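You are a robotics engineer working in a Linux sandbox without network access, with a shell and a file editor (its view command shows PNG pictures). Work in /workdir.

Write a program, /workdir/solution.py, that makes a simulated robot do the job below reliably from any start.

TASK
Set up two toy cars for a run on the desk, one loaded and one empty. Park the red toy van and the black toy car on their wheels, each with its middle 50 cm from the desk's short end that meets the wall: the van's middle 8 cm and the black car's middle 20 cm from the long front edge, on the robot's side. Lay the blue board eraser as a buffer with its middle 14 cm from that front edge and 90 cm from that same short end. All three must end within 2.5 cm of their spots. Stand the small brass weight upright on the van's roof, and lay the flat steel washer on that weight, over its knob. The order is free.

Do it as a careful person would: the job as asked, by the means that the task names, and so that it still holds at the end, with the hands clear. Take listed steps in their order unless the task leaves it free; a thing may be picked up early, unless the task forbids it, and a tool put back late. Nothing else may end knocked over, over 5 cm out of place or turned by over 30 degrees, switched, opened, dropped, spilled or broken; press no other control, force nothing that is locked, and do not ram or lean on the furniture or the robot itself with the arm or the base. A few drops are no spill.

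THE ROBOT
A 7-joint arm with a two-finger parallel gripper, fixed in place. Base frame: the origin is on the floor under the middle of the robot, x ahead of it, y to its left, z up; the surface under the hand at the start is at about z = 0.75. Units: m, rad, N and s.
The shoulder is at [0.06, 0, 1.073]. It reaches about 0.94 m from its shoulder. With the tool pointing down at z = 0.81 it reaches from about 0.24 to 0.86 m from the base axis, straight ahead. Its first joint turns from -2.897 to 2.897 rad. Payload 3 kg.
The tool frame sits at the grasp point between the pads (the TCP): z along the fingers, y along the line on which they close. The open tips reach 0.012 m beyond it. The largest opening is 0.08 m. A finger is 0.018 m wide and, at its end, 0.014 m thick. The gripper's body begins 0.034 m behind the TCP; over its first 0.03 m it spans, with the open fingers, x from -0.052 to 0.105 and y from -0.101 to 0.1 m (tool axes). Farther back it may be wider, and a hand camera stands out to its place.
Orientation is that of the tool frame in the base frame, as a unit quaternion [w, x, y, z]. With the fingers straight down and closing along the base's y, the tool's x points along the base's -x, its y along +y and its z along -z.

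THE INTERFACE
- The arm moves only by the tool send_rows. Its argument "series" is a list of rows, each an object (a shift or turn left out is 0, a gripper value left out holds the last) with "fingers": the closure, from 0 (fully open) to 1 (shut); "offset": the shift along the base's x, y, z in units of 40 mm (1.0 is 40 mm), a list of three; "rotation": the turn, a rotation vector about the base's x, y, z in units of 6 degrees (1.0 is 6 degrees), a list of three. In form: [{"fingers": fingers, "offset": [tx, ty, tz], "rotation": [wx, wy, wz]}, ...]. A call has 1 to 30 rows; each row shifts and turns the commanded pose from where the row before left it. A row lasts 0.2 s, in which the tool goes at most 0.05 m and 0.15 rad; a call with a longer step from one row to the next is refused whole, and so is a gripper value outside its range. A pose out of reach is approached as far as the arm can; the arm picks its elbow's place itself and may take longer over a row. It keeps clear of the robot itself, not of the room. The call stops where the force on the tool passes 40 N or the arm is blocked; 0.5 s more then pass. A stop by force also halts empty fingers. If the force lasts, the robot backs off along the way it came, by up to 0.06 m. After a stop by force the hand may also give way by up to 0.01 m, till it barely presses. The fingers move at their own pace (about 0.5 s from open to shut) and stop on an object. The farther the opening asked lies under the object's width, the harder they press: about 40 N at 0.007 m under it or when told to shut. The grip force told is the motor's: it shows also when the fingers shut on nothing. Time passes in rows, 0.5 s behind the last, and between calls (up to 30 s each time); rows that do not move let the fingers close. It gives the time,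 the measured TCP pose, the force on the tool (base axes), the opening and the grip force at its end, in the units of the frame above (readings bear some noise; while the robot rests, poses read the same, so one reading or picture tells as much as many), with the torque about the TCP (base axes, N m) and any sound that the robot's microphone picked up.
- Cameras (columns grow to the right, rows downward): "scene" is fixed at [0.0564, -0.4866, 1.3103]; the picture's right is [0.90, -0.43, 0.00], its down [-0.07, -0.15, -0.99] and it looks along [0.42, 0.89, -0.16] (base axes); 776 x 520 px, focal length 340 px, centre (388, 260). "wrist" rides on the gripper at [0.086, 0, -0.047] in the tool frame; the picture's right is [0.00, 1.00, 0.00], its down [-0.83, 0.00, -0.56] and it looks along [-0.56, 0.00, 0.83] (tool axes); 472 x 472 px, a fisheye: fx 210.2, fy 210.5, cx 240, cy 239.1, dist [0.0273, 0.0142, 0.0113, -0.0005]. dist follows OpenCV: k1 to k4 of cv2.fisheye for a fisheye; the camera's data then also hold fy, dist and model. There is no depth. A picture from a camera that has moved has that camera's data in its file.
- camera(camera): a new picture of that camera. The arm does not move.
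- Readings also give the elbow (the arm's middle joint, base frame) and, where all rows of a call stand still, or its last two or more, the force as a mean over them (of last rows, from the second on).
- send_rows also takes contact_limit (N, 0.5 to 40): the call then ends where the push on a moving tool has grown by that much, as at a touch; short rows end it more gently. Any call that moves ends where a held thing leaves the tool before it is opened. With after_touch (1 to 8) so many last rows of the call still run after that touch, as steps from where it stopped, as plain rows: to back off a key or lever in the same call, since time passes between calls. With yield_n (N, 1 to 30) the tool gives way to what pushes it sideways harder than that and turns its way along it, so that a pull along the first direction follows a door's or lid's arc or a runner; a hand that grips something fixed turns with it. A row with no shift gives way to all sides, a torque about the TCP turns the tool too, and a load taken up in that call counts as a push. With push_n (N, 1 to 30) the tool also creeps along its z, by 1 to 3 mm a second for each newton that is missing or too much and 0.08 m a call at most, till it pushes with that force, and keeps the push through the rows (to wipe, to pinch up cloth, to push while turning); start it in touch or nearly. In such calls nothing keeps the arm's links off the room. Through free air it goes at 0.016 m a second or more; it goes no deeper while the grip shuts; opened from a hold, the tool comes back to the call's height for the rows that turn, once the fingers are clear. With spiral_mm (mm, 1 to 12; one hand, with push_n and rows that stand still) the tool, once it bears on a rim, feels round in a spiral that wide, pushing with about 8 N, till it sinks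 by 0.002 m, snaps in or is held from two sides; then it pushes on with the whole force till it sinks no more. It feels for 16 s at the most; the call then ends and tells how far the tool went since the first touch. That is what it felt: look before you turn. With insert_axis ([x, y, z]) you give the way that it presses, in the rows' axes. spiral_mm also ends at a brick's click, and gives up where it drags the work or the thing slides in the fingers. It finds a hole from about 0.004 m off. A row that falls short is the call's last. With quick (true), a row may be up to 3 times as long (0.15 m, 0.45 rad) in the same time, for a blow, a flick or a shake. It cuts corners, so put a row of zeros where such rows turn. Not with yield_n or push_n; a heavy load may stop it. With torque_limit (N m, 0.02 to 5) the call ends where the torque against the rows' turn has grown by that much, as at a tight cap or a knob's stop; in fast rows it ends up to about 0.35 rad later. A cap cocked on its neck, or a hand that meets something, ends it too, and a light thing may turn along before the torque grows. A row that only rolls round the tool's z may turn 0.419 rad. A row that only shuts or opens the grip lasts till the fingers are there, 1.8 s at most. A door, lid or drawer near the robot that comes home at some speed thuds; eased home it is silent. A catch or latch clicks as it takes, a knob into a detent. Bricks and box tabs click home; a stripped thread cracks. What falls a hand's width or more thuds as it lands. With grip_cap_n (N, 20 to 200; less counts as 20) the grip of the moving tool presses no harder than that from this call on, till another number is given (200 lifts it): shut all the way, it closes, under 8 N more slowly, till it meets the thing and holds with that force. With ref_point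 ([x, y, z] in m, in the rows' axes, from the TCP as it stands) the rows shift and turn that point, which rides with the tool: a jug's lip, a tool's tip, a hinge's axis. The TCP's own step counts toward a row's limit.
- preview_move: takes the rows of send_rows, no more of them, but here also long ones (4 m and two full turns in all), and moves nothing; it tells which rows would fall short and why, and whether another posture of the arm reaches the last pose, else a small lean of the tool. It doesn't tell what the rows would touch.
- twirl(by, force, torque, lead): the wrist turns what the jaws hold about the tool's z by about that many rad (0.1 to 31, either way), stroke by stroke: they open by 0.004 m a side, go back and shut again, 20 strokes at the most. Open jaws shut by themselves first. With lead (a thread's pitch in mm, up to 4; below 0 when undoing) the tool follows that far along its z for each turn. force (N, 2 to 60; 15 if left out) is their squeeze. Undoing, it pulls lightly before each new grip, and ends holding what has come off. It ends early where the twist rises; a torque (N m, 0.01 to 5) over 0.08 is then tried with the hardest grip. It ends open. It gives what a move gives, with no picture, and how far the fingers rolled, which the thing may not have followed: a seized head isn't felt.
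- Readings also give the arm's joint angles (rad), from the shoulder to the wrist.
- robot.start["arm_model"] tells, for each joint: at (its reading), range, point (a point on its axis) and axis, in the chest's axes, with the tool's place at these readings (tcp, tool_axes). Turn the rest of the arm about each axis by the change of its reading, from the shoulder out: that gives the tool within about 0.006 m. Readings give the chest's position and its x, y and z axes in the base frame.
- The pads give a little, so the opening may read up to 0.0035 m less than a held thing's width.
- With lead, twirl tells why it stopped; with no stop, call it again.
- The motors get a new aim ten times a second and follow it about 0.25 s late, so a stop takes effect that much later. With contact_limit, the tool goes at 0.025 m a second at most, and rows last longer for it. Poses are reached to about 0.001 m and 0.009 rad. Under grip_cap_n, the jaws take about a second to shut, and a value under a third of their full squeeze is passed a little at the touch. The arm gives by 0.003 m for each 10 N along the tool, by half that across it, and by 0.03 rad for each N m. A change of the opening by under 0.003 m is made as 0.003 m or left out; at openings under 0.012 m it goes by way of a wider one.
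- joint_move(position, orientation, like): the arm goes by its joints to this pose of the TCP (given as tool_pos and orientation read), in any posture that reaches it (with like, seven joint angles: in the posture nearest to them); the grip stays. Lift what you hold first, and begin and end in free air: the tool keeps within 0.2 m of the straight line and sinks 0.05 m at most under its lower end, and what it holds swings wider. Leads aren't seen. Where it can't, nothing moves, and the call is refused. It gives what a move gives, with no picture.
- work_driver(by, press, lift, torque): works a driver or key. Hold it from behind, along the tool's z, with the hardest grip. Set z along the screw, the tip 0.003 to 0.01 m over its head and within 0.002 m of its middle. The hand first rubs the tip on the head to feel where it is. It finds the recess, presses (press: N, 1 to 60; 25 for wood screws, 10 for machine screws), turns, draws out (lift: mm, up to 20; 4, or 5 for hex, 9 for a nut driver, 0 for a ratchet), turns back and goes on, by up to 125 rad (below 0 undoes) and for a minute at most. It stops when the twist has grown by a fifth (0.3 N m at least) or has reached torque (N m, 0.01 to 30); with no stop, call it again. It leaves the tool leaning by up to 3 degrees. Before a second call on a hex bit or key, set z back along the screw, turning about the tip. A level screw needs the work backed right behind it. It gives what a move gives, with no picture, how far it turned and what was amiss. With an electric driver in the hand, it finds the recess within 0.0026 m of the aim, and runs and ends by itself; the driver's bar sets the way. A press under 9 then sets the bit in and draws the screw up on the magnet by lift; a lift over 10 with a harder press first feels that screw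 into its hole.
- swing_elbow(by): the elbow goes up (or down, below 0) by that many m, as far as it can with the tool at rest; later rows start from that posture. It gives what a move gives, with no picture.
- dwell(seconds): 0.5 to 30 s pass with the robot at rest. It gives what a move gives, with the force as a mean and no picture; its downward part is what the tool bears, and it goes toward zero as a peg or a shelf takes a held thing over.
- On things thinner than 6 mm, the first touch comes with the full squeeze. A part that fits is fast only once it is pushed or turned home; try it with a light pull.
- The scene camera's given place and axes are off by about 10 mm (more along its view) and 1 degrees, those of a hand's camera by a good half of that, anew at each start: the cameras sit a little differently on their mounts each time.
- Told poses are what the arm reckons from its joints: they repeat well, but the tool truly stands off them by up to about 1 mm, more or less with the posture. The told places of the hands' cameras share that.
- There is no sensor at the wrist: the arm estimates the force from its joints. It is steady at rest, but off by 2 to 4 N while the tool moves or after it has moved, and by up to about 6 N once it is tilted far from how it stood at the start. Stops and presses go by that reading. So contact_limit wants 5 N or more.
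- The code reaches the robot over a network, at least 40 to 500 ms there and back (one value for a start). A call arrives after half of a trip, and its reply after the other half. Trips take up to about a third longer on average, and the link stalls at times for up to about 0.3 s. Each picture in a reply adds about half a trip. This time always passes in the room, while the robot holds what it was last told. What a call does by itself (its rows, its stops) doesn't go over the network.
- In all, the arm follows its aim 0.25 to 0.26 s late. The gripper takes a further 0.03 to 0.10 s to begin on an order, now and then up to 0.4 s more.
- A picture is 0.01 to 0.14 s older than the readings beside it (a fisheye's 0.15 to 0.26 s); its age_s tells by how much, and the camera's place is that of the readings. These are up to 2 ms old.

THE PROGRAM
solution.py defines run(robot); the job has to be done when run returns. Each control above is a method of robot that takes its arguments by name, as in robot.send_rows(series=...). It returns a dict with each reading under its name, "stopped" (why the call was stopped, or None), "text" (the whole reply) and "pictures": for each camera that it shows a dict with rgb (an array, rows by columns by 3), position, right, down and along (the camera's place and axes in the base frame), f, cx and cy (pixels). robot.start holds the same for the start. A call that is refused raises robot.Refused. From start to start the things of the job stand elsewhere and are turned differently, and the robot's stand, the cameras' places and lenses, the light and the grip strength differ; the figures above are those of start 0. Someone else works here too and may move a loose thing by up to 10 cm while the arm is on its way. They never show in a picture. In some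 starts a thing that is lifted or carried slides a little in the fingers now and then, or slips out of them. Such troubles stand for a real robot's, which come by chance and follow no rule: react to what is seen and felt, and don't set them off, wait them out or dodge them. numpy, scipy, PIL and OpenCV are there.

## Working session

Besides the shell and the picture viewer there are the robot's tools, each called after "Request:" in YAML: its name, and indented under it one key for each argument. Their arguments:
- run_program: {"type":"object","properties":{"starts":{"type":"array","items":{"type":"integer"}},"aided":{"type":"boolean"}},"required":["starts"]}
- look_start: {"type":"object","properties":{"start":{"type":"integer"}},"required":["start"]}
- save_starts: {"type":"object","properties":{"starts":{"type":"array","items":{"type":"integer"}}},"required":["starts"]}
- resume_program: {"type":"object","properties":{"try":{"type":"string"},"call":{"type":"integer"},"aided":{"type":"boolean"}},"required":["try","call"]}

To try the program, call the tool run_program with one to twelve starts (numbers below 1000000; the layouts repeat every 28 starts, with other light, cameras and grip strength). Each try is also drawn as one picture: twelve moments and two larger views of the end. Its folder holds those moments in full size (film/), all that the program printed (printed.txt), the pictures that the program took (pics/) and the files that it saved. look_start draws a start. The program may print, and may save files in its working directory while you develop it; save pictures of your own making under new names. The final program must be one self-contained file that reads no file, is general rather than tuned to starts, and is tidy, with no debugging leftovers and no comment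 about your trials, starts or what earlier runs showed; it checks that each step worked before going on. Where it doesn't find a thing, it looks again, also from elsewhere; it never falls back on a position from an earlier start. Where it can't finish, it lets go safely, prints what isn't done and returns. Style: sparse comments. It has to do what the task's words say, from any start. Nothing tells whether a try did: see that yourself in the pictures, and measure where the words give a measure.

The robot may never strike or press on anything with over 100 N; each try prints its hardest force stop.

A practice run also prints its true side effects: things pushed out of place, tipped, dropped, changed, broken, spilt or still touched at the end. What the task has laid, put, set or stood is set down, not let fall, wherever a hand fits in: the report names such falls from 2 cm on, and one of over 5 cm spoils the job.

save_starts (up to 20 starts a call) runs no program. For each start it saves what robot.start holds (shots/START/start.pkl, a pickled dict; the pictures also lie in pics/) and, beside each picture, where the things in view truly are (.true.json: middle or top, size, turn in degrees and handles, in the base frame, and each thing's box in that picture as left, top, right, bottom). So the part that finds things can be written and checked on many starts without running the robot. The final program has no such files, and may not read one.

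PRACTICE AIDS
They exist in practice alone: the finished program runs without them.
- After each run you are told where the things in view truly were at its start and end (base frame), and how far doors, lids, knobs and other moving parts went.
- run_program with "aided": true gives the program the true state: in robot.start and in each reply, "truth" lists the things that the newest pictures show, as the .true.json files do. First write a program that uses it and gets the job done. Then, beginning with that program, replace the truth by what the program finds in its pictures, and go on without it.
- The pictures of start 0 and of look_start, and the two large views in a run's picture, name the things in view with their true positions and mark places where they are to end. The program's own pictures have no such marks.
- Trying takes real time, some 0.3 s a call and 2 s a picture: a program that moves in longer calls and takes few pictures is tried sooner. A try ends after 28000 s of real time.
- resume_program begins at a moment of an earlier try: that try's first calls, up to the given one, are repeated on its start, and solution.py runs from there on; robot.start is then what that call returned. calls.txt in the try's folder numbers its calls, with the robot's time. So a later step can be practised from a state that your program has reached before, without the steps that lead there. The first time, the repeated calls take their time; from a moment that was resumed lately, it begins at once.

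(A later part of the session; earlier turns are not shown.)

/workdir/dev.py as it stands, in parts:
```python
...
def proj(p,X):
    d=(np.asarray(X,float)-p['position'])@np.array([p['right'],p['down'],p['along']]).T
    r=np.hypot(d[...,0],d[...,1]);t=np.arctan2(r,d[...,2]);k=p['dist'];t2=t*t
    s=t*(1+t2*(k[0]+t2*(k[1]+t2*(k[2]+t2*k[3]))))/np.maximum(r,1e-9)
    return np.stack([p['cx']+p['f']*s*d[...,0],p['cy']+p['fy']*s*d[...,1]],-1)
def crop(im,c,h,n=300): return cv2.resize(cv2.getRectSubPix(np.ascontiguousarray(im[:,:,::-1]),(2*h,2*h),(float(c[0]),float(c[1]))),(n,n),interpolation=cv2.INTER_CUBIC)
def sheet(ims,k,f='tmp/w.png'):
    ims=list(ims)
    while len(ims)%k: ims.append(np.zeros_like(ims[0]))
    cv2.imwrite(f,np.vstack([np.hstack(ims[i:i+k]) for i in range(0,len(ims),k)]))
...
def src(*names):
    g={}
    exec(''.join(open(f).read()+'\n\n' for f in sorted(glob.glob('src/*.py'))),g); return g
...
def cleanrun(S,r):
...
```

View /workdir/runs/042_start40563/film.png

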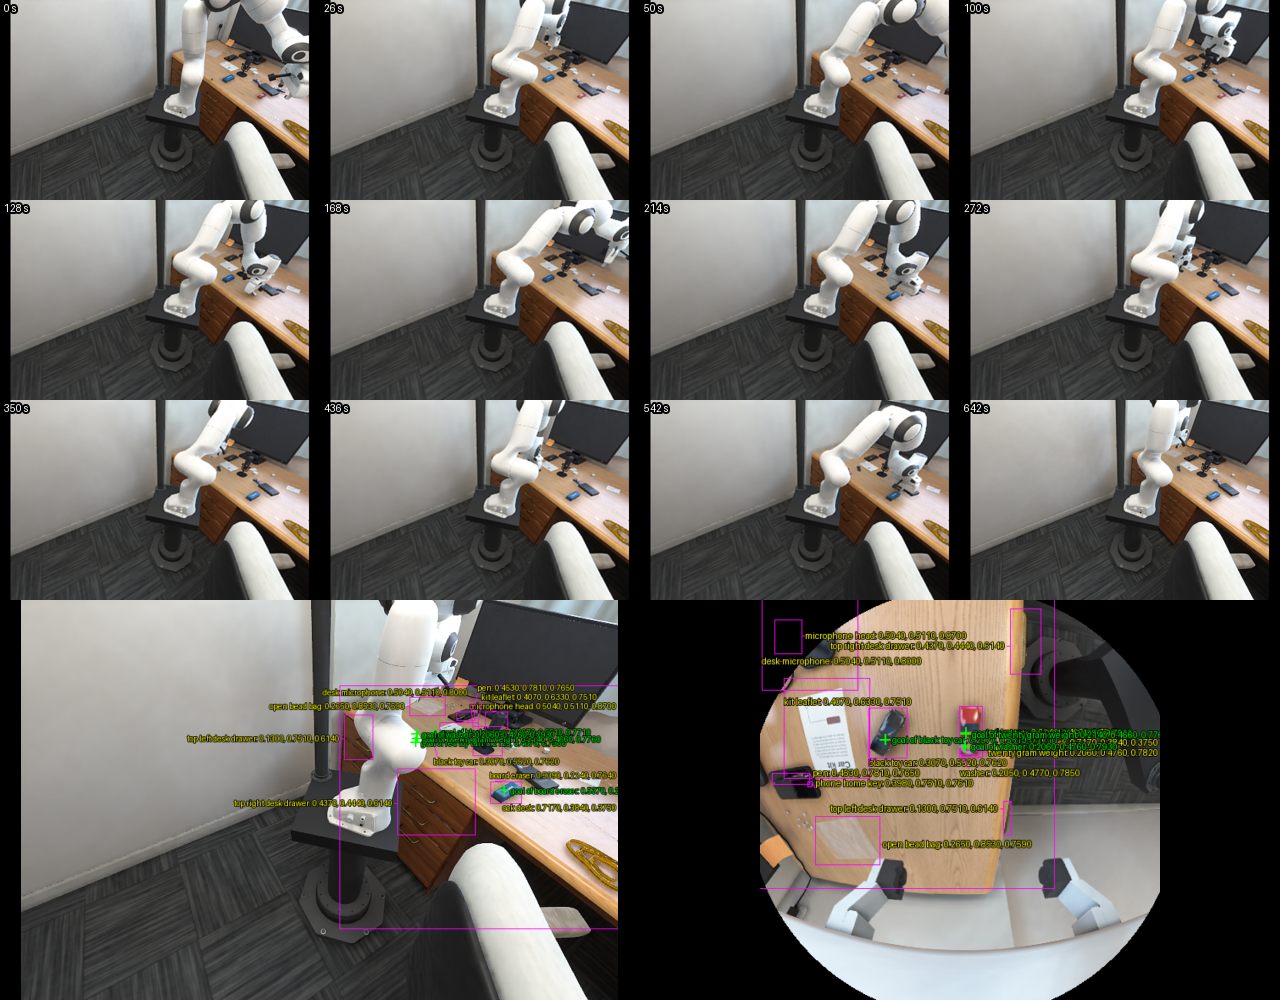

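Request:
run_program:
  starts: [50646,50008,50066,50124,50182,50240,50385,50472,50298,50327,50443,50530]

```text
start 50646: the program ran to its end; ended at 445 s after 217 calls; force stops 0; side effects: none; picture: runs/043_start50646/film.png
truly, at the start (base frame, m): red toy van middle [0.53, 0.113, 0.764], turned 45.0 degrees; oak desk middle [0.752, 0.349, 0.375], turned 45.0 degrees; black toy car middle [0.792, 0.318, 0.762], turned -17.0 degrees; board eraser middle [0.431, 0.361, 0.764], turned 45.0 degrees; twenty gram weight middle [0.517, 0.313, 0.758], turned -86.0 degrees; washer middle [0.501, 0.233, 0.751], turned -120.0 degrees; microphone mute key middle [0.54, 0.476, 0.925], slid to -0.0 (shut 0.0, open 0.002); microphone head middle [0.54, 0.476, 0.87], turned to -0.0 degrees (shut 0.0, open 35.0); desk microphone middle [0.54, 0.476, 0.8], turned 45.0 degrees; blue toy car middle [0.649, 0.384, 0.762], turned -56.0 degrees; portable drive middle [0.707, 0.3, 0.761], turned 124.0 degrees; top right desk drawer middle [0.472, 0.408, 0.614], slid to 0.0 (shut 0.0, open 0.4); kit leaflet middle [0.443, 0.598, 0.751], its own corners [[0.453, 0.508, 0.75], [0.531, 0.578, 0.751], [0.432, 0.688, 0.75], [0.354, 0.618, 0.75]], 100% lying open; white bottle cap middle [0.654, 0.513, 0.76], turned 45.0 degrees
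truly, at the end (base frame, m): red toy van middle [0.249, 0.43, 0.764], turned -45.0 degrees; oak desk middle [0.752, 0.349, 0.375], turned 45.0 degrees; black toy car middle [0.336, 0.516, 0.762], turned -45.0 degrees; board eraser middle [0.574, 0.187, 0.764], turned 45.0 degrees; twenty gram weight middle [0.242, 0.44, 0.782], turned -87.0 degrees; washer middle [0.241, 0.442, 0.785], turned -122.0 degrees; black car front right wheel middle [0.345, 0.492, 0.756], turned to -2.9 degrees (shut 0.0, open 360.0); microphone head middle [0.54, 0.476, 0.87], turned to -0.0 degrees (shut 0.0, open 35.0); kit leaflet middle [0.443, 0.598, 0.751], its own corners [[0.453, 0.508, 0.75], [0.531, 0.578, 0.751], [0.432, 0.688, 0.75], [0.354, 0.618, 0.75]], 100% lying open; desk microphone middle [0.54, 0.476, 0.8], turned 45.0 degrees; phone home key middle [0.433, 0.716, 0.761], slid to -0.0 (shut 0.0, open 0.002); open bead bag middle [0.3, 0.818, 0.759]; top right desk drawer middle [0.472, 0.408, 0.614], slid to 0.0 (shut 0.0, open 0.4); pen middle [0.489, 0.746, 0.765], turned 48.0 degrees
truly, parts that move: microphone mute key slides from 0 (shut) to 2 (open) mm: -0 at the start, -0 to -0 on the way, -0 at the end; microphone head turns from 0 (shut) to 35 (open) degrees: -0 at the start, -0 to -0 on the way, -0 at the end; top right desk drawer slides from 0 (shut) to 400 (open) mm: 0 at the start, 0 to 0 on the way, 0 at the end; phone home key slides from 0 (shut) to 2 (open) mm: -0 at the start, -0 to -0 on the way, -0 at the end; top left desk drawer slides from 0 (shut) to 400 (open) mm: 0 at the start, 0 to 0 on the way, 0 at the end; monitor screen turns from 0 (shut) to 15 (open) degrees: -0 at the start, -0 to -0 on the way, -0 at the end; red van front left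 wheel turns from 0 (shut) to 360 (open) degrees: 0 at the start, 0 to 4 on the way, 4 at the end; red van rear left wheel turns from 0 (shut) to 360 (open) degrees: 0 at the start, 0 to 2.3 on the way, 2.3 at the end
Done.

start 50008: the program ran to its end; ended at 638 s after 307 calls; force stops 0; side effects: none; picture: runs/043_start50008/film.png
truly, at the start (base frame, m): red toy van middle [0.663, 0.165, 0.764], turned 45.0 degrees; oak desk middle [0.787, 0.313, 0.375], turned 45.0 degrees; black toy car middle [0.833, 0.302, 0.762], turned -17.0 degrees; board eraser middle [0.54, 0.136, 0.764], turned 45.0 degrees; twenty gram weight middle [0.575, 0.04, 0.758], turned 24.0 degrees; washer middle [0.719, -0.035, 0.751], turned -76.0 degrees; portable drive middle [0.742, 0.265, 0.761], turned 124.0 degrees; soft measuring tape middle [0.847, -0.133, 0.757], its own corners [[0.821, -0.154, 0.751], [1.049, -0.337, 0.75], [1.062, -0.327, 0.75], [0.82, -0.154, 0.767]], 57% lying open
truly, at the end (base frame, m): red toy van middle [0.287, 0.394, 0.764], turned -46.0 degrees; oak desk middle [0.787, 0.313, 0.375], turned 45.0 degrees; black toy car middle [0.371, 0.479, 0.762], turned -47.0 degrees; board eraser middle [0.611, 0.154, 0.764], turned 45.0 degrees; twenty gram weight middle [0.278, 0.402, 0.782], turned 68.0 degrees; washer middle [0.277, 0.402, 0.785], turned -78.0 degrees; black car front right wheel middle [0.38, 0.455, 0.756], turned to 9.4 degrees (shut 0.0, open 360.0); microphone head middle [0.575, 0.44, 0.87], turned to -0.0 degrees (shut 0.0, open 35.0); kit leaflet middle [0.478, 0.563, 0.751], its own corners [[0.489, 0.473, 0.75], [0.567, 0.543, 0.751], [0.468, 0.653, 0.75], [0.39, 0.583, 0.75]], 100% lying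 open; desk microphone middle [0.575, 0.44, 0.8], turned 45.0 degrees; phone home key middle [0.468, 0.68, 0.761], slid to -0.0 (shut 0.0, open 0.002); open bead bag middle [0.335, 0.782, 0.759]; top right desk drawer middle [0.508, 0.373, 0.614], slid to 0.0 (shut 0.0, open 0.4); pen middle [0.524, 0.711, 0.765], turned 48.0 degrees
truly, parts that move: top left desk drawer slides from 0 (shut) to 400 (open) mm: 0 at the start, 0 to 0 on the way, 0 at the end; microphone head turns from 0 (shut) to 35 (open) degrees: -0 at the start, -0 to -0 on the way, -0 at the end; phone home key slides from 0 (shut) to 2 (open) mm: -0 at the start, -0 to -0 on the way, -0 at the end; monitor screen turns from 0 (shut) to 15 (open) degrees: -0 at the start, -0 to -0 on the way, -0 at the end; top right desk drawer slides from 0 (shut) to 400 (open) mm: 0 at the start, 0 to 0 on the way, 0 at the end; red van rear left wheel turns from 0 (shut) to 360 (open) degrees: 0 at the start, -0.4 to 7.3 on the way, 6.3 at the end; microphone mute key slides from 0 (shut) to 2 (open) mm: -0 at the start, -0 to -0 on the way, -0 at the end; monitor power key slides from 0 (shut) to 2 (open) mm: -0 at the start, -0 to -0 on the way, -0 at the end
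brass weight: it slipped from the fingers
washer: it slipped from the fingers
washer: it slipped from the fingers
Done.

start 50066: the program ran to its end; ended at 582 s after 249 calls; force stops 0; side effects: none; picture: runs/043_start50066/film.png
truly, at the start (base frame, m): red toy van middle [0.623, 0.189, 0.764], turned 45.0 degrees; oak desk middle [0.752, 0.349, 0.375], turned 45.0 degrees; black toy car middle [0.819, 0.318, 0.762], turned -17.0 degrees; board eraser middle [0.444, 0.28, 0.764], turned 45.0 degrees; twenty gram weight middle [0.663, 0.1, 0.758], turned -132.0 degrees; washer middle [0.518, 0.285, 0.751], turned 110.0 degrees; microphone mute key middle [0.54, 0.476, 0.925], slid to -0.0 (shut 0.0, open 0.002); microphone head middle [0.54, 0.476, 0.87], turned to -0.0 degrees (shut 0.0, open 35.0); desk microphone middle [0.54, 0.476, 0.8], turned 45.0 degrees; kit leaflet middle [0.443, 0.598, 0.751], its own corners [[0.453, 0.508, 0.75], [0.531, 0.578, 0.751], [0.432, 0.688, 0.75], [0.354, 0.618, 0.75]], 100% lying open; microphone cord middle [0.617, 0.61, 0.781]; blue toy car middle [0.649, 0.384, 0.762], turned -56.0 degrees; white bottle cap middle [0.654, 0.513, 0.76], turned 45.0 degrees; pen middle [0.489, 0.746, 0.765], turned 48.0 degrees
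truly, at the end (base frame, m): red toy van middle [0.25, 0.431, 0.764], turned -45.0 degrees; oak desk middle [0.752, 0.349, 0.375], turned 45.0 degrees; black toy car middle [0.334, 0.515, 0.762], turned -45.0 degrees; board eraser middle [0.571, 0.19, 0.764], turned 45.0 degrees; twenty gram weight middle [0.242, 0.438, 0.782], turned -128.0 degrees; washer middle [0.239, 0.437, 0.785], turned 151.0 degrees; black car front right wheel middle [0.344, 0.492, 0.756], turned to -0.0 degrees (shut 0.0, open 360.0); microphone mute key middle [0.54, 0.476, 0.925], slid to -0.0 (shut 0.0, open 0.002); microphone head middle [0.54, 0.476, 0.87], turned to -0.0 degrees (shut 0.0, open 35.0); kit leaflet middle [0.443, 0.598, 0.751], its own corners [[0.453, 0.508, 0.75], [0.531, 0.578, 0.751], [0.432, 0.688, 0.75], [0.354, 0.618, 0.75]], 100% lying open; desk microphone middle [0.54, 0.476, 0.8], turned 45.0 degrees; phone home key middle [0.433, 0.716, 0.761], slid to -0.0 (shut 0.0, open 0.002); open bead bag middle [0.3, 0.818, 0.759]; top right desk drawer middle [0.472, 0.408, 0.614], slid to 0.0 (shut 0.0, open 0.4); pen middle [0.489, 0.746, 0.765], turned 48.0 degrees
truly, parts that move: microphone mute key slides from 0 (shut) to 2 (open) mm: -0 at the start, -0 to -0 on the way, -0 at the end; microphone head turns from 0 (shut) to 35 (open) degrees: -0 at the start, -0 to -0 on the way, -0 at the end; top left desk drawer slides from 0 (shut) to 400 (open) mm: 0 at the start, 0 to 0 on the way, 0 at the end; phone home key slides from 0 (shut) to 2 (open) mm: -0 at the start, -0 to -0 on the way, -0 at the end; monitor screen turns from 0 (shut) to 15 (open) degrees: -0 at the start, -0 to -0 on the way, -0 at the end; top right desk drawer slides from 0 (shut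) to 400 (open) mm: 0 at the start, 0 to 0 on the way, 0 at the end; red van rear left wheel turns from 0 (shut) to 360 (open) degrees: 0 at the start, -141.6 to 0 on the way, -129.9 at the end; monitor power key slides from 0 (shut) to 2 (open) mm: -0 at the start, -0 to -0 on the way, -0 at the end
red van: it slipped from the fingers
washer: it slipped from the fingers
Done.

start 50124: the program ran to its end; ended at 637 s after 255 calls; force stops 0; side effects: none; picture: runs/043_start50124/film.png
truly, at the start (base frame, m): red toy van middle [0.629, 0.224, 0.764], turned 45.0 degrees; oak desk middle [0.752, 0.349, 0.375], turned 45.0 degrees; black toy car middle [0.792, 0.318, 0.762], turned -17.0 degrees; board eraser middle [0.521, 0.325, 0.764], turned 45.0 degrees; twenty gram weight middle [0.407, 0.301, 0.758], turned -59.0 degrees; washer middle [0.607, 0.016, 0.751], turned 22.0 degrees; soft measuring tape middle [0.811, -0.097, 0.757], its own corners [[0.785, -0.118, 0.751], [1.014, -0.302, 0.75], [1.026, -0.292, 0.75], [0.785, -0.118, 0.767]], 57% lying open
truly, at the end (base frame, m): red toy van middle [0.249, 0.432, 0.764], turned -46.0 degrees; oak desk middle [0.752, 0.349, 0.375], turned 45.0 degrees; black toy car middle [0.335, 0.516, 0.762], turned -46.0 degrees; board eraser middle [0.574, 0.188, 0.764], turned 44.0 degrees; twenty gram weight middle [0.24, 0.438, 0.782], turned -59.0 degrees; washer middle [0.239, 0.439, 0.785], turned 22.0 degrees; microphone mute key middle [0.54, 0.476, 0.925], slid to -0.0 (shut 0.0, open 0.002); microphone head middle [0.54, 0.476, 0.87], turned to -0.0 degrees (shut 0.0, open 35.0); kit leaflet middle [0.443, 0.598, 0.751], its own corners [[0.453, 0.508, 0.75], [0.531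, 0.578, 0.751], [0.432, 0.688, 0.75], [0.354, 0.618, 0.75]], 100% lying open; desk microphone middle [0.54, 0.476, 0.8], turned 45.0 degrees; phone home key middle [0.433, 0.716, 0.761], slid to -0.0 (shut 0.0, open 0.002); open bead bag middle [0.3, 0.818, 0.759]; top right desk drawer middle [0.472, 0.408, 0.614], slid to 0.0 (shut 0.0, open 0.4); pen middle [0.489, 0.746, 0.765], turned 48.0 degrees
truly, parts that move: microphone mute key slides from 0 (shut) to 2 (open) mm: -0 at the start, -0 to -0 on the way, -0 at the end; microphone head turns from 0 (shut) to 35 (open) degrees: -0 at the start, -0 to -0 on the way, -0 at the end; top left desk drawer slides from 0 (shut) to 400 (open) mm: 0 at the start, 0 to 0 on the way, 0 at the end; phone home key slides from 0 (shut) to 2 (open) mm: -0 at the start, -0 to -0 on the way, -0 at the end; monitor screen turns from 0 (shut) to 15 (open) degrees: -0 at the start, -0 to -0 on the way, -0 at the end; top right desk drawer slides from 0 (shut) to 400 (open) mm: 0 at the start, 0 to 0 on the way, 0 at the end; red van rear left wheel turns from 0 (shut) to 360 (open) degrees: 0 at the start, -15.9 to 0 on the way, -15.9 at the end; red van front left wheel turns from 0 (shut) to 360 (open) degrees: 0 at the start, -15.7 to 0 on the way, -15.7 at the end
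Done.

start 50182: the program ran to its end; ended at 607 s after 276 calls; force stops 0; side effects: none; picture: runs/043_start50182/film.png
truly, at the start (base frame, m): red toy van middle [0.633, 0.19, 0.764], turned 45.0 degrees; oak desk middle [0.752, 0.349, 0.375], turned 45.0 degrees; black toy car middle [0.792, 0.318, 0.762], turned -17.0 degrees; board eraser middle [0.344, 0.373, 0.764], turned 45.0 degrees; twenty gram weight middle [0.479, 0.251, 0.758], turned -103.0 degrees; washer middle [0.509, 0.087, 0.751], turned -126.0 degrees; microphone mute key middle [0.54, 0.476, 0.925], slid to -0.0 (shut 0.0, open 0.002); microphone head middle [0.54, 0.476, 0.87], turned to -0.0 degrees (shut 0.0, open 35.0); portable drive middle [0.707, 0.3, 0.761], turned 124.0 degrees; blue toy car middle [0.649, 0.384, 0.762], turned -56.0 degrees; desk microphone middle [0.54, 0.476, 0.8], turned 45.0 degrees
truly, at the end (base frame, m): red toy van middle [0.249, 0.43, 0.764], turned -45.0 degrees; oak desk middle [0.752, 0.349, 0.375], turned 45.0 degrees; black toy car middle [0.335, 0.515, 0.762], turned -45.0 degrees; board eraser middle [0.575, 0.189, 0.764], turned 45.0 degrees; twenty gram weight middle [0.24, 0.437, 0.782], turned -13.0 degrees; washer middle [0.239, 0.437, 0.785], turned -123.0 degrees; black car front right wheel middle [0.345, 0.492, 0.756], turned to -3.8 degrees (shut 0.0, open 360.0); microphone head middle [0.54, 0.476, 0.87], turned to -0.0 degrees (shut 0.0, open 35.0); kit leaflet middle [0.443, 0.598, 0.751], its own corners [[0.453, 0.508, 0.75], [0.531, 0.578, 0.751], [0.432, 0.688, 0.75], [0.354, 0.618, 0.75]], 100% lying open; desk microphone middle [0.54, 0.476, 0.8], turned 45.0 degrees; phone home key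 middle [0.433, 0.716, 0.761], slid to -0.0 (shut 0.0, open 0.002); open bead bag middle [0.3, 0.818, 0.759]; top right desk drawer middle [0.472, 0.408, 0.614], slid to 0.0 (shut 0.0, open 0.4); pen middle [0.489, 0.746, 0.765], turned 48.0 degrees
truly, parts that move: microphone mute key slides from 0 (shut) to 2 (open) mm: -0 at the start, -0 to -0 on the way, -0 at the end; microphone head turns from 0 (shut) to 35 (open) degrees: -0 at the start, -0 to -0 on the way, -0 at the end; phone home key slides from 0 (shut) to 2 (open) mm: -0 at the start, -0 to -0 on the way, -0 at the end; top left desk drawer slides from 0 (shut) to 400 (open) mm: 0 at the start, 0 to 0 on the way, 0 at the end; monitor screen turns from 0 (shut) to 15 (open) degrees: -0 at the start, -0 to -0 on the way, -0 at the end; top right desk drawer slides from 0 (shut) to 400 (open) mm: 0 at the start, 0 to 0 on the way, 0 at the end; monitor power key slides from 0 (shut) to 2 (open) mm: -0 at the start, -0 to -0 on the way, -0 at the end; red van rear right wheel turns from 0 (shut) to 360 (open) degrees: 0 at the start, -5 to 0 on the way, -3.9 at the end
brass weight: the brass weight has moved
washer: it slipped from the fingers
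Done.

start 50240: the program ran to its end; ended at 813 s after 339 calls; force stops 0; side effects: none; picture: runs/043_start50240/film.png
truly, at the start (base frame, m): red toy van middle [0.513, 0.179, 0.764], turned 45.0 degrees; oak desk middle [0.717, 0.384, 0.375], turned 45.0 degrees; black toy car middle [0.757, 0.353, 0.762], turned -17.0 degrees; board eraser middle [0.307, 0.443, 0.764], turned 45.0 degrees; twenty gram weight middle [0.606, 0.1, 0.758], turned 114.0 degrees; washer middle [0.626, 0.077, 0.751], turned -137.0 degrees; microphone mute key middle [0.504, 0.511, 0.925], slid to -0.0 (shut 0.0, open 0.002); microphone head middle [0.504, 0.511, 0.87], turned to -0.0 degrees (shut 0.0, open 35.0); desk microphone middle [0.504, 0.511, 0.8], turned 45.0 degrees; kit leaflet middle [0.407, 0.633, 0.751], its own corners [[0.418, 0.543, 0.75], [0.496, 0.614, 0.751], [0.397, 0.724, 0.75], [0.319, 0.653, 0.75]], 100% lying open; top right desk drawer middle [0.437, 0.444, 0.614], slid to 0.0 (shut 0.0, open 0.4); blue toy car middle [0.614, 0.42, 0.762], turned -56.0 degrees
truly, at the end (base frame, m): red toy van middle [0.212, 0.468, 0.764], turned -46.0 degrees; oak desk middle [0.717, 0.384, 0.375], turned 45.0 degrees; black toy car middle [0.298, 0.552, 0.762], turned -45.0 degrees; board eraser middle [0.537, 0.225, 0.764], turned 45.0 degrees; twenty gram weight middle [0.204, 0.476, 0.782], turned 108.0 degrees; washer middle [0.204, 0.476, 0.785], turned -138.0 degrees; microphone mute key middle [0.504, 0.511, 0.925], slid to -0.0 (shut 0.0, open 0.002); microphone head middle [0.504, 0.511, 0.87], turned to -0.0 degrees (shut 0.0, open 35.0); kit leaflet middle [0.407, 0.633, 0.751], its own corners [[0.418, 0.543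, 0.75], [0.496, 0.614, 0.751], [0.397, 0.724, 0.75], [0.319, 0.653, 0.75]], 100% lying open; desk microphone middle [0.504, 0.511, 0.8], turned 45.0 degrees; phone home key middle [0.398, 0.751, 0.761], slid to -0.0 (shut 0.0, open 0.002); open bead bag middle [0.265, 0.853, 0.759]; top right desk drawer middle [0.437, 0.444, 0.614], slid to 0.0 (shut 0.0, open 0.4); pen middle [0.453, 0.781, 0.765], turned 48.0 degrees; top left desk drawer middle [0.13, 0.751, 0.614], slid to 0.0 (shut 0.0, open 0.4)
truly, parts that move: microphone mute key slides from 0 (shut) to 2 (open) mm: -0 at the start, -0 to -0 on the way, -0 at the end; microphone head turns from 0 (shut) to 35 (open) degrees: -0 at the start, -0 to -0 on the way, -0 at the end; top right desk drawer slides from 0 (shut) to 400 (open) mm: 0 at the start, 0 to 0 on the way, 0 at the end; top left desk drawer slides from 0 (shut) to 400 (open) mm: 0 at the start, 0 to 0 on the way, 0 at the end; phone home key slides from 0 (shut) to 2 (open) mm: -0 at the start, -0 to -0 on the way, -0 at the end; monitor screen turns from 0 (shut) to 15 (open) degrees: -0 at the start, -0 to -0 on the way, -0 at the end; red van front left wheel turns from 0 (shut) to 360 (open) degrees: 0 at the start, -14.3 to 0 on the way, -14.3 at the end; red van rear left wheel turns from 0 (shut) to 360 (open) degrees: 0 at the start, -13.9 to 0 on the way, -13.9 at the end
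black car: it slipped from the fingers
black car: it slipped from the fingers
brass weight: the brass weight has moved
brass weight: it slipped from the fingers
Done.

start 50385: the program ran to its end; ended at 504 s after 225 calls; force stops 0; side effects: none; picture: runs/043_start50385/film.png
truly, at the start (base frame, m): red toy van middle [0.595, 0.165, 0.764], turned 45.0 degrees; oak desk middle [0.717, 0.314, 0.375], turned 45.0 degrees; black toy car middle [0.757, 0.283, 0.762], turned -17.0 degrees; board eraser middle [0.415, 0.159, 0.764], turned 45.0 degrees; twenty gram weight middle [0.269, 0.258, 0.758], turned -44.0 degrees; washer middle [0.636, 0.016, 0.751], turned 65.0 degrees; soft measuring tape middle [0.776, -0.133, 0.757], its own corners [[0.75, -0.153, 0.751], [0.978, -0.337, 0.75], [0.991, -0.327, 0.75], [0.75, -0.153, 0.767]], 57% lying open
truly, at the end (base frame, m): red toy van middle [0.214, 0.396, 0.764], turned -45.0 degrees; oak desk middle [0.717, 0.314, 0.375], turned 45.0 degrees; black toy car middle [0.3, 0.482, 0.762], turned -46.0 degrees; board eraser middle [0.538, 0.154, 0.764], turned 45.0 degrees; twenty gram weight middle [0.204, 0.404, 0.782], turned 136.0 degrees; washer middle [0.203, 0.404, 0.785], turned 65.0 degrees; black car front right wheel middle [0.309, 0.458, 0.756], turned to -3.1 degrees (shut 0.0, open 360.0); microphone mute key middle [0.504, 0.441, 0.925], slid to -0.0 (shut 0.0, open 0.002); microphone head middle [0.504, 0.441, 0.87], turned to -0.0 degrees (shut 0.0, open 35.0); kit leaflet middle [0.407, 0.563, 0.751], its own corners [[0.418, 0.473, 0.75], [0.496, 0.543, 0.751], [0.397, 0.653, 0.75], [0.319, 0.583, 0.75]], 100% lying open; desk microphone middle [0.504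, 0.441, 0.8], turned 45.0 degrees; phone home key middle [0.397, 0.68, 0.761], slid to -0.0 (shut 0.0, open 0.002); open bead bag middle [0.264, 0.783, 0.759]; top right desk drawer middle [0.437, 0.373, 0.614], slid to 0.0 (shut 0.0, open 0.4); pen middle [0.453, 0.711, 0.765], turned 48.0 degrees
truly, parts that move: phone home key slides from 0 (shut) to 2 (open) mm: -0 at the start, -0 to -0 on the way, -0 at the end; microphone mute key slides from 0 (shut) to 2 (open) mm: -0 at the start, -0 to -0 on the way, -0 at the end; microphone head turns from 0 (shut) to 35 (open) degrees: -0 at the start, -0 to -0 on the way, -0 at the end; top left desk drawer slides from 0 (shut) to 400 (open) mm: 0 at the start, 0 to 0 on the way, 0 at the end; monitor screen turns from 0 (shut) to 15 (open) degrees: -0 at the start, -0 to -0 on the way, -0 at the end; top right desk drawer slides from 0 (shut) to 400 (open) mm: 0 at the start, 0 to 0 on the way, 0 at the end; red van rear left wheel turns from 0 (shut) to 360 (open) degrees: 0 at the start, -6.7 to 0 on the way, -4.6 at the end; monitor power key slides from 0 (shut) to 2 (open) mm: -0 at the start, -0 to -0 on the way, -0 at the end
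Done.

start 50472: the program ran to its end; ended at 541 s after 221 calls; force stops 0; side effects: none; picture: runs/043_start50472/film.png
truly, at the start (base frame, m): red toy van middle [0.617, 0.219, 0.764], turned 45.0 degrees; oak desk middle [0.787, 0.384, 0.375], turned 45.0 degrees; black toy car middle [0.827, 0.354, 0.762], turned -17.0 degrees; board eraser middle [0.545, 0.361, 0.764], turned 45.0 degrees; twenty gram weight middle [0.537, 0.264, 0.758], turned -133.0 degrees; washer middle [0.514, 0.286, 0.751], turned 32.0 degrees
truly, at the end (base frame, m): red toy van middle [0.284, 0.467, 0.764], turned -46.0 degrees; oak desk middle [0.787, 0.384, 0.375], turned 45.0 degrees; black toy car middle [0.371, 0.55, 0.762], turned -45.0 degrees; board eraser middle [0.61, 0.224, 0.764], turned 45.0 degrees; twenty gram weight middle [0.276, 0.474, 0.782], turned -43.0 degrees; washer middle [0.274, 0.475, 0.785], turned 31.0 degrees; black car front right wheel middle [0.38, 0.526, 0.756], turned to -1.7 degrees (shut 0.0, open 360.0); microphone head middle [0.575, 0.511, 0.87], turned to -0.0 degrees (shut 0.0, open 35.0); kit leaflet middle [0.478, 0.634, 0.751], its own corners [[0.489, 0.543, 0.75], [0.567, 0.614, 0.751], [0.467, 0.724, 0.75], [0.389, 0.653, 0.75]], 100% lying open; desk microphone middle [0.575, 0.511, 0.8], turned 45.0 degrees; phone home key middle [0.468, 0.751, 0.761], slid to -0.0 (shut 0.0, open 0.002); open bead bag middle [0.335, 0.853, 0.759]; top right desk drawer middle [0.508, 0.444, 0.614], slid to 0.0 (shut 0.0, open 0.4); pen middle [0.524, 0.781, 0.765], turned 48.0 degrees
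truly, parts that move: microphone head turns from 0 (shut) to 35 (open) degrees: -0 at the start, -0 to -0 on the way, -0 at the end; top left desk drawer slides from 0 (shut) to 400 (open) mm: 0 at the start, 0 to 0 on the way, 0 at the end; phone home key slides from 0 (shut) to 2 (open) mm: -0 at the start, -0 to -0 on the way, -0 at the end; monitor screen turns from 0 (shut) to 15 (open) degrees: -0 at the start, -0 to -0 on the way, -0 at the end; top right desk drawer slides from 0 (shut) to 400 (open) mm: 0 at the start, 0 to 0 on the way, 0 at the end; red van rear left wheel turns from 0 (shut) to 360 (open) degrees: 0 at the start, -6.2 to 0 on the way, -6.2 at the end; red van front left wheel turns from 0 (shut) to 360 (open) degrees: 0 at the start, -5 to 0 on the way, -5 at the end; microphone mute key slides from 0 (shut) to 2 (open) mm: -0 at the start, -0 to -0 on the way, -0 at the end
Done.

start 50298: the program ran to its end; ended at 510 s after 248 calls; force stops 0; side effects: none; picture: runs/043_start50298/film.png
truly, at the start (base frame, m): red toy van middle [0.636, 0.266, 0.764], turned 45.0 degrees; oak desk middle [0.752, 0.42, 0.375], turned 45.0 degrees; black toy car middle [0.817, 0.392, 0.762], turned -17.0 degrees; board eraser middle [0.536, 0.361, 0.764], turned 45.0 degrees; twenty gram weight middle [0.321, 0.469, 0.758], turned 45.0 degrees; washer middle [0.548, 0.134, 0.751], turned -15.0 degrees; microphone mute key middle [0.54, 0.546, 0.925], slid to -0.0 (shut 0.0, open 0.002); microphone head middle [0.54, 0.546, 0.87], turned to -0.0 degrees (shut 0.0, open 35.0); desk microphone middle [0.54, 0.546, 0.8], turned 45.0 degrees; blue toy car middle [0.649, 0.455, 0.762], turned -56.0 degrees; portable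 drive middle [0.707, 0.371, 0.761], turned 124.0 degrees; top right desk drawer middle [0.472, 0.479, 0.614], slid to 0.0 (shut 0.0, open 0.4); white bottle cap middle [0.654, 0.583, 0.76], turned 45.0 degrees; kit leaflet middle [0.443, 0.669, 0.751], its own corners [[0.453, 0.579, 0.75], [0.531, 0.649, 0.751], [0.432, 0.759, 0.75], [0.354, 0.689, 0.75]], 100% lying open
truly, at the end (base frame, m): red toy van middle [0.248, 0.503, 0.764], turned -46.0 degrees; oak desk middle [0.752, 0.42, 0.375], turned 45.0 degrees; black toy car middle [0.336, 0.587, 0.762], turned -45.0 degrees; board eraser middle [0.574, 0.261, 0.764], turned 45.0 degrees; twenty gram weight middle [0.239, 0.513, 0.782], turned 59.0 degrees; washer middle [0.238, 0.514, 0.785], turned -13.0 degrees; black car front right wheel middle [0.345, 0.563, 0.756], turned to 0.4 degrees (shut 0.0, open 360.0); microphone head middle [0.54, 0.546, 0.87], turned to -0.0 degrees (shut 0.0, open 35.0); kit leaflet middle [0.443, 0.669, 0.751], its own corners [[0.453, 0.579, 0.75], [0.531, 0.649, 0.751], [0.432, 0.759, 0.75], [0.354, 0.689, 0.75]], 100% lying open; desk microphone middle [0.54, 0.546, 0.8], turned 45.0 degrees; phone home key middle [0.433, 0.786, 0.761], slid to -0.0 (shut 0.0, open 0.002); open bead bag middle [0.3, 0.889, 0.759]; top right desk drawer middle [0.472, 0.479, 0.614], slid to 0.0 (shut 0.0, open 0.4); pen middle [0.489, 0.817, 0.765], turned 48.0 degrees
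truly, parts that move: microphone mute key slides from 0 (shut) to 2 (open) mm: -0 at the start, -0 to -0 on the way, -0 at the end; microphone head turns from 0 (shut) to 35 (open) degrees: -0 at the start, -0 to -0 on the way, -0 at the end; top right desk drawer slides from 0 (shut) to 400 (open) mm: 0 at the start, 0 to 0 on the way, 0 at the end; phone home key slides from 0 (shut) to 2 (open) mm: -0 at the start, -0 to -0 on the way, -0 at the end; top left desk drawer slides from 0 (shut) to 400 (open) mm: 0 at the start, 0 to 0 on the way, 0 at the end; monitor screen turns from 0 (shut) to 15 (open) degrees: -0 at the start, -0 to -0 on the way, -0 at the end; red van rear left wheel turns from 0 (shut) to 360 (open) degrees: 0 at the start, 0 to 1.4 on the way, 1.4 at the end; monitor power key slides from 0 (shut) to 2 (open) mm: -0 at the start, -0 to -0 on the way, -0 at the end
Done.

start 50327: the program ran to its end; ended at 567 s after 263 calls; force stops 0; side effects: none; picture: runs/043_start50327/film.png
truly, at the start (base frame, m): red toy van middle [0.599, 0.153, 0.764], turned 45.0 degrees; oak desk middle [0.787, 0.384, 0.375], turned 45.0 degrees; black toy car middle [0.827, 0.353, 0.762], turned -17.0 degrees; board eraser middle [0.403, 0.379, 0.764], turned 45.0 degrees; twenty gram weight middle [0.414, 0.266, 0.758], turned -94.0 degrees; washer middle [0.637, 0.061, 0.751], turned -157.0 degrees; microphone mute key middle [0.575, 0.511, 0.925], slid to -0.0 (shut 0.0, open 0.002); microphone head middle [0.575, 0.511, 0.87], turned to -0.0 degrees (shut 0.0, open 35.0); blue toy car middle [0.685, 0.42, 0.762], turned -56.0 degrees; desk microphone middle [0.575, 0.511, 0.8], turned 45.0 degrees; portable drive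 middle [0.742, 0.335, 0.761], turned 124.0 degrees; top right desk drawer middle [0.508, 0.444, 0.614], slid to 0.0 (shut 0.0, open 0.4); white bottle cap middle [0.69, 0.548, 0.76], turned 45.0 degrees
truly, at the end (base frame, m): red toy van middle [0.282, 0.468, 0.764], turned -45.0 degrees; oak desk middle [0.787, 0.384, 0.375], turned 45.0 degrees; black toy car middle [0.369, 0.552, 0.762], turned -45.0 degrees; board eraser middle [0.608, 0.226, 0.764], turned 45.0 degrees; twenty gram weight middle [0.273, 0.478, 0.782], turned -93.0 degrees; washer middle [0.273, 0.478, 0.785], turned -158.0 degrees; black car front right wheel middle [0.379, 0.528, 0.756], turned to 300.2 degrees (shut 0.0, open 360.0); microphone head middle [0.575, 0.511, 0.87], turned to -0.0 degrees (shut 0.0, open 35.0); kit leaflet middle [0.478, 0.633, 0.751], its own corners [[0.489, 0.543, 0.75], [0.567, 0.614, 0.751], [0.468, 0.724, 0.75], [0.39, 0.653, 0.75]], 100% lying open; desk microphone middle [0.575, 0.511, 0.8], turned 45.0 degrees; phone home key middle [0.468, 0.751, 0.761], slid to -0.0 (shut 0.0, open 0.002); open bead bag middle [0.335, 0.853, 0.759]; top right desk drawer middle [0.508, 0.444, 0.614], slid to 0.0 (shut 0.0, open 0.4); pen middle [0.524, 0.781, 0.765], turned 48.0 degrees; top left desk drawer middle [0.201, 0.751, 0.614], slid to 0.0 (shut 0.0, open 0.4)
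truly, parts that move: microphone mute key slides from 0 (shut) to 2 (open) mm: -0 at the start, -0 to -0 on the way, -0 at the end; microphone head turns from 0 (shut) to 35 (open) degrees: -0 at the start, -0 to -0 on the way, -0 at the end; top right desk drawer slides from 0 (shut) to 400 (open) mm: 0 at the start, 0 to 0 on the way, 0 at the end; phone home key slides from 0 (shut) to 2 (open) mm: -0 at the start, -0 to -0 on the way, -0 at the end; top left desk drawer slides from 0 (shut) to 400 (open) mm: 0 at the start, 0 to 0 on the way, 0 at the end; monitor screen turns from 0 (shut) to 15 (open) degrees: -0 at the start, -0 to -0 on the way, -0 at the end; red van front left wheel turns from 0 (shut) to 360 (open) degrees: 0 at the start, -15.8 to 0 on the way, -15.8 at the end; red van rear left wheel turns from 0 (shut) to 360 (open) degrees: 0 at the start, -13.8 to 0 on the way, -13.8 at the end
black car: it slipped from the fingers
Done.

start 50443: the program ran to its end; ended at 894 s after 427 calls; force stops 0; side effects: none; picture: runs/043_start50443/film.png
truly, at the start (base frame, m): red toy van middle [0.646, 0.123, 0.764], turned 45.0 degrees; oak desk middle [0.752, 0.278, 0.375], turned 45.0 degrees; black toy car middle [0.792, 0.247, 0.762], turned -17.0 degrees; board eraser middle [0.357, 0.347, 0.764], turned 45.0 degrees; twenty gram weight middle [0.518, 0.054, 0.758], turned 18.0 degrees; washer middle [0.67, -0.067, 0.751], turned -164.0 degrees; soft measuring tape middle [0.811, -0.168, 0.757], its own corners [[0.785, -0.189, 0.751], [1.014, -0.372, 0.75], [1.026, -0.362, 0.75], [0.785, -0.189, 0.767]], 57% lying open
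truly, at the end (base frame, m): red toy van middle [0.25, 0.36, 0.764], turned -46.0 degrees; oak desk middle [0.752, 0.278, 0.375], turned 45.0 degrees; black toy car middle [0.334, 0.445, 0.762], turned -45.0 degrees; twenty gram weight middle [0.241, 0.368, 0.782], turned 69.0 degrees; washer middle [0.24, 0.368, 0.785], turned -120.0 degrees; microphone head middle [0.54, 0.405, 0.87], turned to -0.0 degrees (shut 0.0, open 35.0); kit leaflet middle [0.443, 0.528, 0.751], its own corners [[0.453, 0.437, 0.75], [0.531, 0.508, 0.751], [0.432, 0.618, 0.75], [0.354, 0.547, 0.75]], 100% lying open; desk microphone middle [0.54, 0.405, 0.8], turned 45.0 degrees; open bead bag middle [0.3, 0.747, 0.759]; top right desk drawer middle [0.472, 0.338, 0.614], slid to 0.0 (shut 0.0, open 0.4); pen middle [0.489, 0.675, 0.765], turned 48.0 degrees
truly, parts that move: top left desk drawer slides from 0 (shut) to 400 (open) mm: 0 at the start, 0 to 0 on the way, 0 at the end; microphone head turns from 0 (shut) to 35 (open) degrees: -0 at the start, -0 to -0 on the way, -0 at the end; phone home key slides from 0 (shut) to 2 (open) mm: -0 at the start, -0 to -0 on the way, -0 at the end; monitor screen turns from 0 (shut) to 15 (open) degrees: -0 at the start, -0 to -0 on the way, -0 at the end; top right desk drawer slides from 0 (shut) to 400 (open) mm: 0 at the start, 0 to 0 on the way, 0 at the end; blue car rear right wheel turns from 0 (shut) to 360 (open) degrees: 2.1 at the start, 2.1 to 2.1 on the way, 2.1 at the end; microphone mute key slides from 0 (shut) to 2 (open) mm: -0 at the start, -0 to -0 on the way, -0 at the end; red van rear left wheel turns from 0 (shut) to 360 (open) degrees: 0 at the start, -187.8 to 0 on the way, -187.8 at the end
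red van: it slipped from the fingers
black car: it slipped from the fingers
brass weight: it slipped from the fingers
brass weight: it slipped from the fingers
washer: it slipped from the fingers
Done.

start 50530: the program ran to its end; ended at 751 s after 374 calls; force stops 0; side effects: none; picture: runs/043_start50530/film.png
truly, at the start (base frame, m): red toy van middle [0.474, 0.095, 0.764], turned 45.0 degrees; oak desk middle [0.681, 0.349, 0.375], turned 45.0 degrees; black toy car middle [0.721, 0.318, 0.762], turned -17.0 degrees; board eraser middle [0.473, 0.269, 0.764], turned 45.0 degrees; twenty gram weight middle [0.297, 0.393, 0.758], turned -64.0 degrees; washer middle [0.368, 0.206, 0.751], turned 128.0 degrees; microphone mute key middle [0.469, 0.476, 0.925], slid to -0.0 (shut 0.0, open 0.002); portable drive middle [0.636, 0.3, 0.761], turned 124.0 degrees; microphone head middle [0.469, 0.476, 0.87], turned to -0.0 degrees (shut 0.0, open 35.0); blue toy car middle [0.578, 0.384, 0.762], turned -56.0 degrees; desk microphone middle [0.469, 0.476, 0.8], turned 45.0 degrees; white bottle cap middle [0.583, 0.513, 0.76], turned 45.0 degrees
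truly, at the end (base frame, m): red toy van middle [0.177, 0.435, 0.764], turned -45.0 degrees; oak desk middle [0.681, 0.349, 0.375], turned 45.0 degrees; black toy car middle [0.263, 0.517, 0.762], turned -45.0 degrees; board eraser middle [0.502, 0.193, 0.764], turned 45.0 degrees; twenty gram weight middle [0.169, 0.445, 0.782], turned -65.0 degrees; washer middle [0.169, 0.445, 0.785], turned 24.0 degrees; black car front right wheel middle [0.273, 0.494, 0.756], turned to 252.5 degrees (shut 0.0, open 360.0); microphone mute key middle [0.469, 0.476, 0.925], slid to -0.0 (shut 0.0, open 0.002); microphone head middle [0.469, 0.476, 0.87], turned to -0.0 degrees (shut 0.0, open 35.0); kit leaflet middle [0.372, 0.598, 0.751], its own corners [[0.383, 0.508, 0.75], [0.461, 0.578, 0.751], [0.362, 0.688, 0.75], [0.284, 0.618, 0.75]], 100% lying open; desk microphone middle [0.469, 0.476, 0.8], turned 45.0 degrees; phone home key middle [0.362, 0.716, 0.761], slid to -0.0 (shut 0.0, open 0.002); open bead bag middle [0.229, 0.818, 0.759]; pen middle [0.418, 0.746, 0.765], turned 48.0 degrees; top right desk drawer middle [0.402, 0.408, 0.614], slid to 0.0 (shut 0.0, open 0.4); top left desk drawer middle [0.095, 0.715, 0.614], slid to 0.0 (shut 0.0, open 0.4)
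truly, parts that move: microphone mute key slides from 0 (shut) to 2 (open) mm: -0 at the start, -0 to -0 on the way, -0 at the end; microphone head turns from 0 (shut) to 35 (open) degrees: -0 at the start, -0 to -0 on the way, -0 at the end; top left desk drawer slides from 0 (shut) to 400 (open) mm: 0 at the start, 0 to 0 on the way, 0 at the end; phone home key slides from 0 (shut) to 2 (open) mm: -0 at the start, -0 to -0 on the way, -0 at the end; monitor screen turns from 0 (shut) to 15 (open) degrees: -0 at the start, -0 to -0 on the way, -0 at the end; top right desk drawer slides from 0 (shut) to 400 (open) mm: 0 at the start, 0 to 0 on the way, 0 at the end; red van front left wheel turns from 0 (shut) to 360 (open) degrees: -0.9 at the start, -0.9 to 479.8 on the way, 459.5 at the end; red van rear left wheel turns from 0 (shut) to 360 (open) degrees: -0.9 at the start, -330.9 to 25.6 on the way, -330.9 at the end
red van: it slipped from the fingers
red van: it slipped from the fingers
red van: it slipped from the fingers
black car: it slipped from the fingers
black car: it slipped from the fingers
Done.
```

View /workdir/runs/043_start50443/film.png

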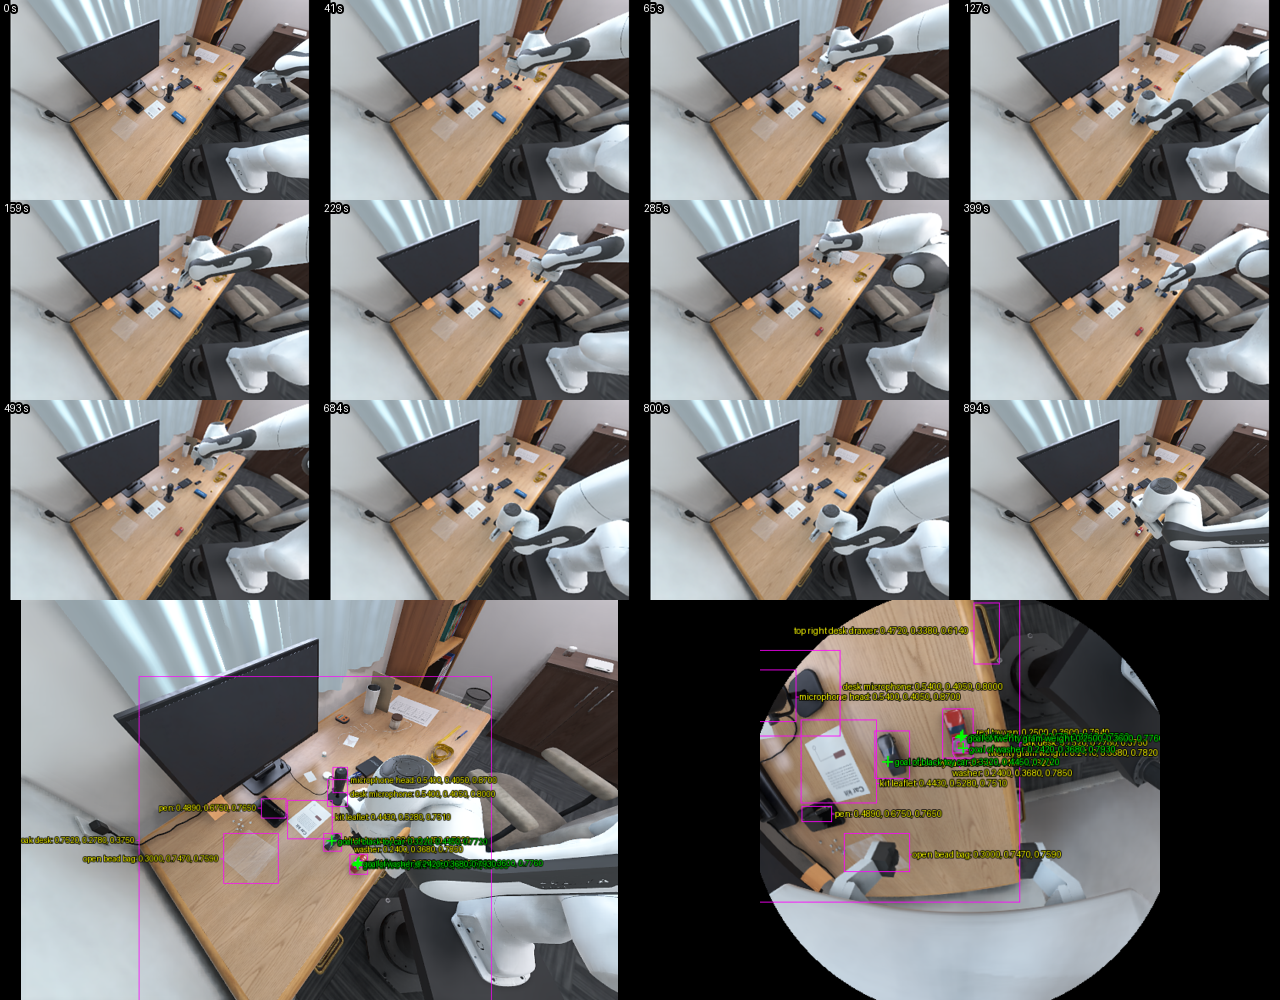

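```bash
cd /workdir && cat > tmp/e2.py <<'E'
import sys; sys.path.insert(0,'.'); sys.path.insert(0,'tmp')
from dev import *
import io,contextlib
with contextlib.redirect_stdout(io.StringIO()): from meas import R
S=src(); ims=[]
for k,v in R.items():
    P=cleanrun(S,'043_start%d'%k)
    for e in (P[-1],):
        c=proj(e[1],[*v[4],0.781]); im=crop(e[1]['rgb'],c,50,320); cv2.putText(im,str(k),(5,20),0,0.6,(255,255,255),2); ims.append(im)
sheet(ims,4)
E
python tmp/e2.py; pkill -f MemAvailable; cat runs/043_*/printed.txt | sort | uniq -c; cmp solution.py runs/043_start50530/solution.py && echo same
```

```text
     12 Done.
      6 black car: it slipped from the fingers
      4 brass weight: it slipped from the fingers
      2 brass weight: the brass weight has moved
      5 red van: it slipped from the fingers
      5 washer: it slipped from the fingers
same
```

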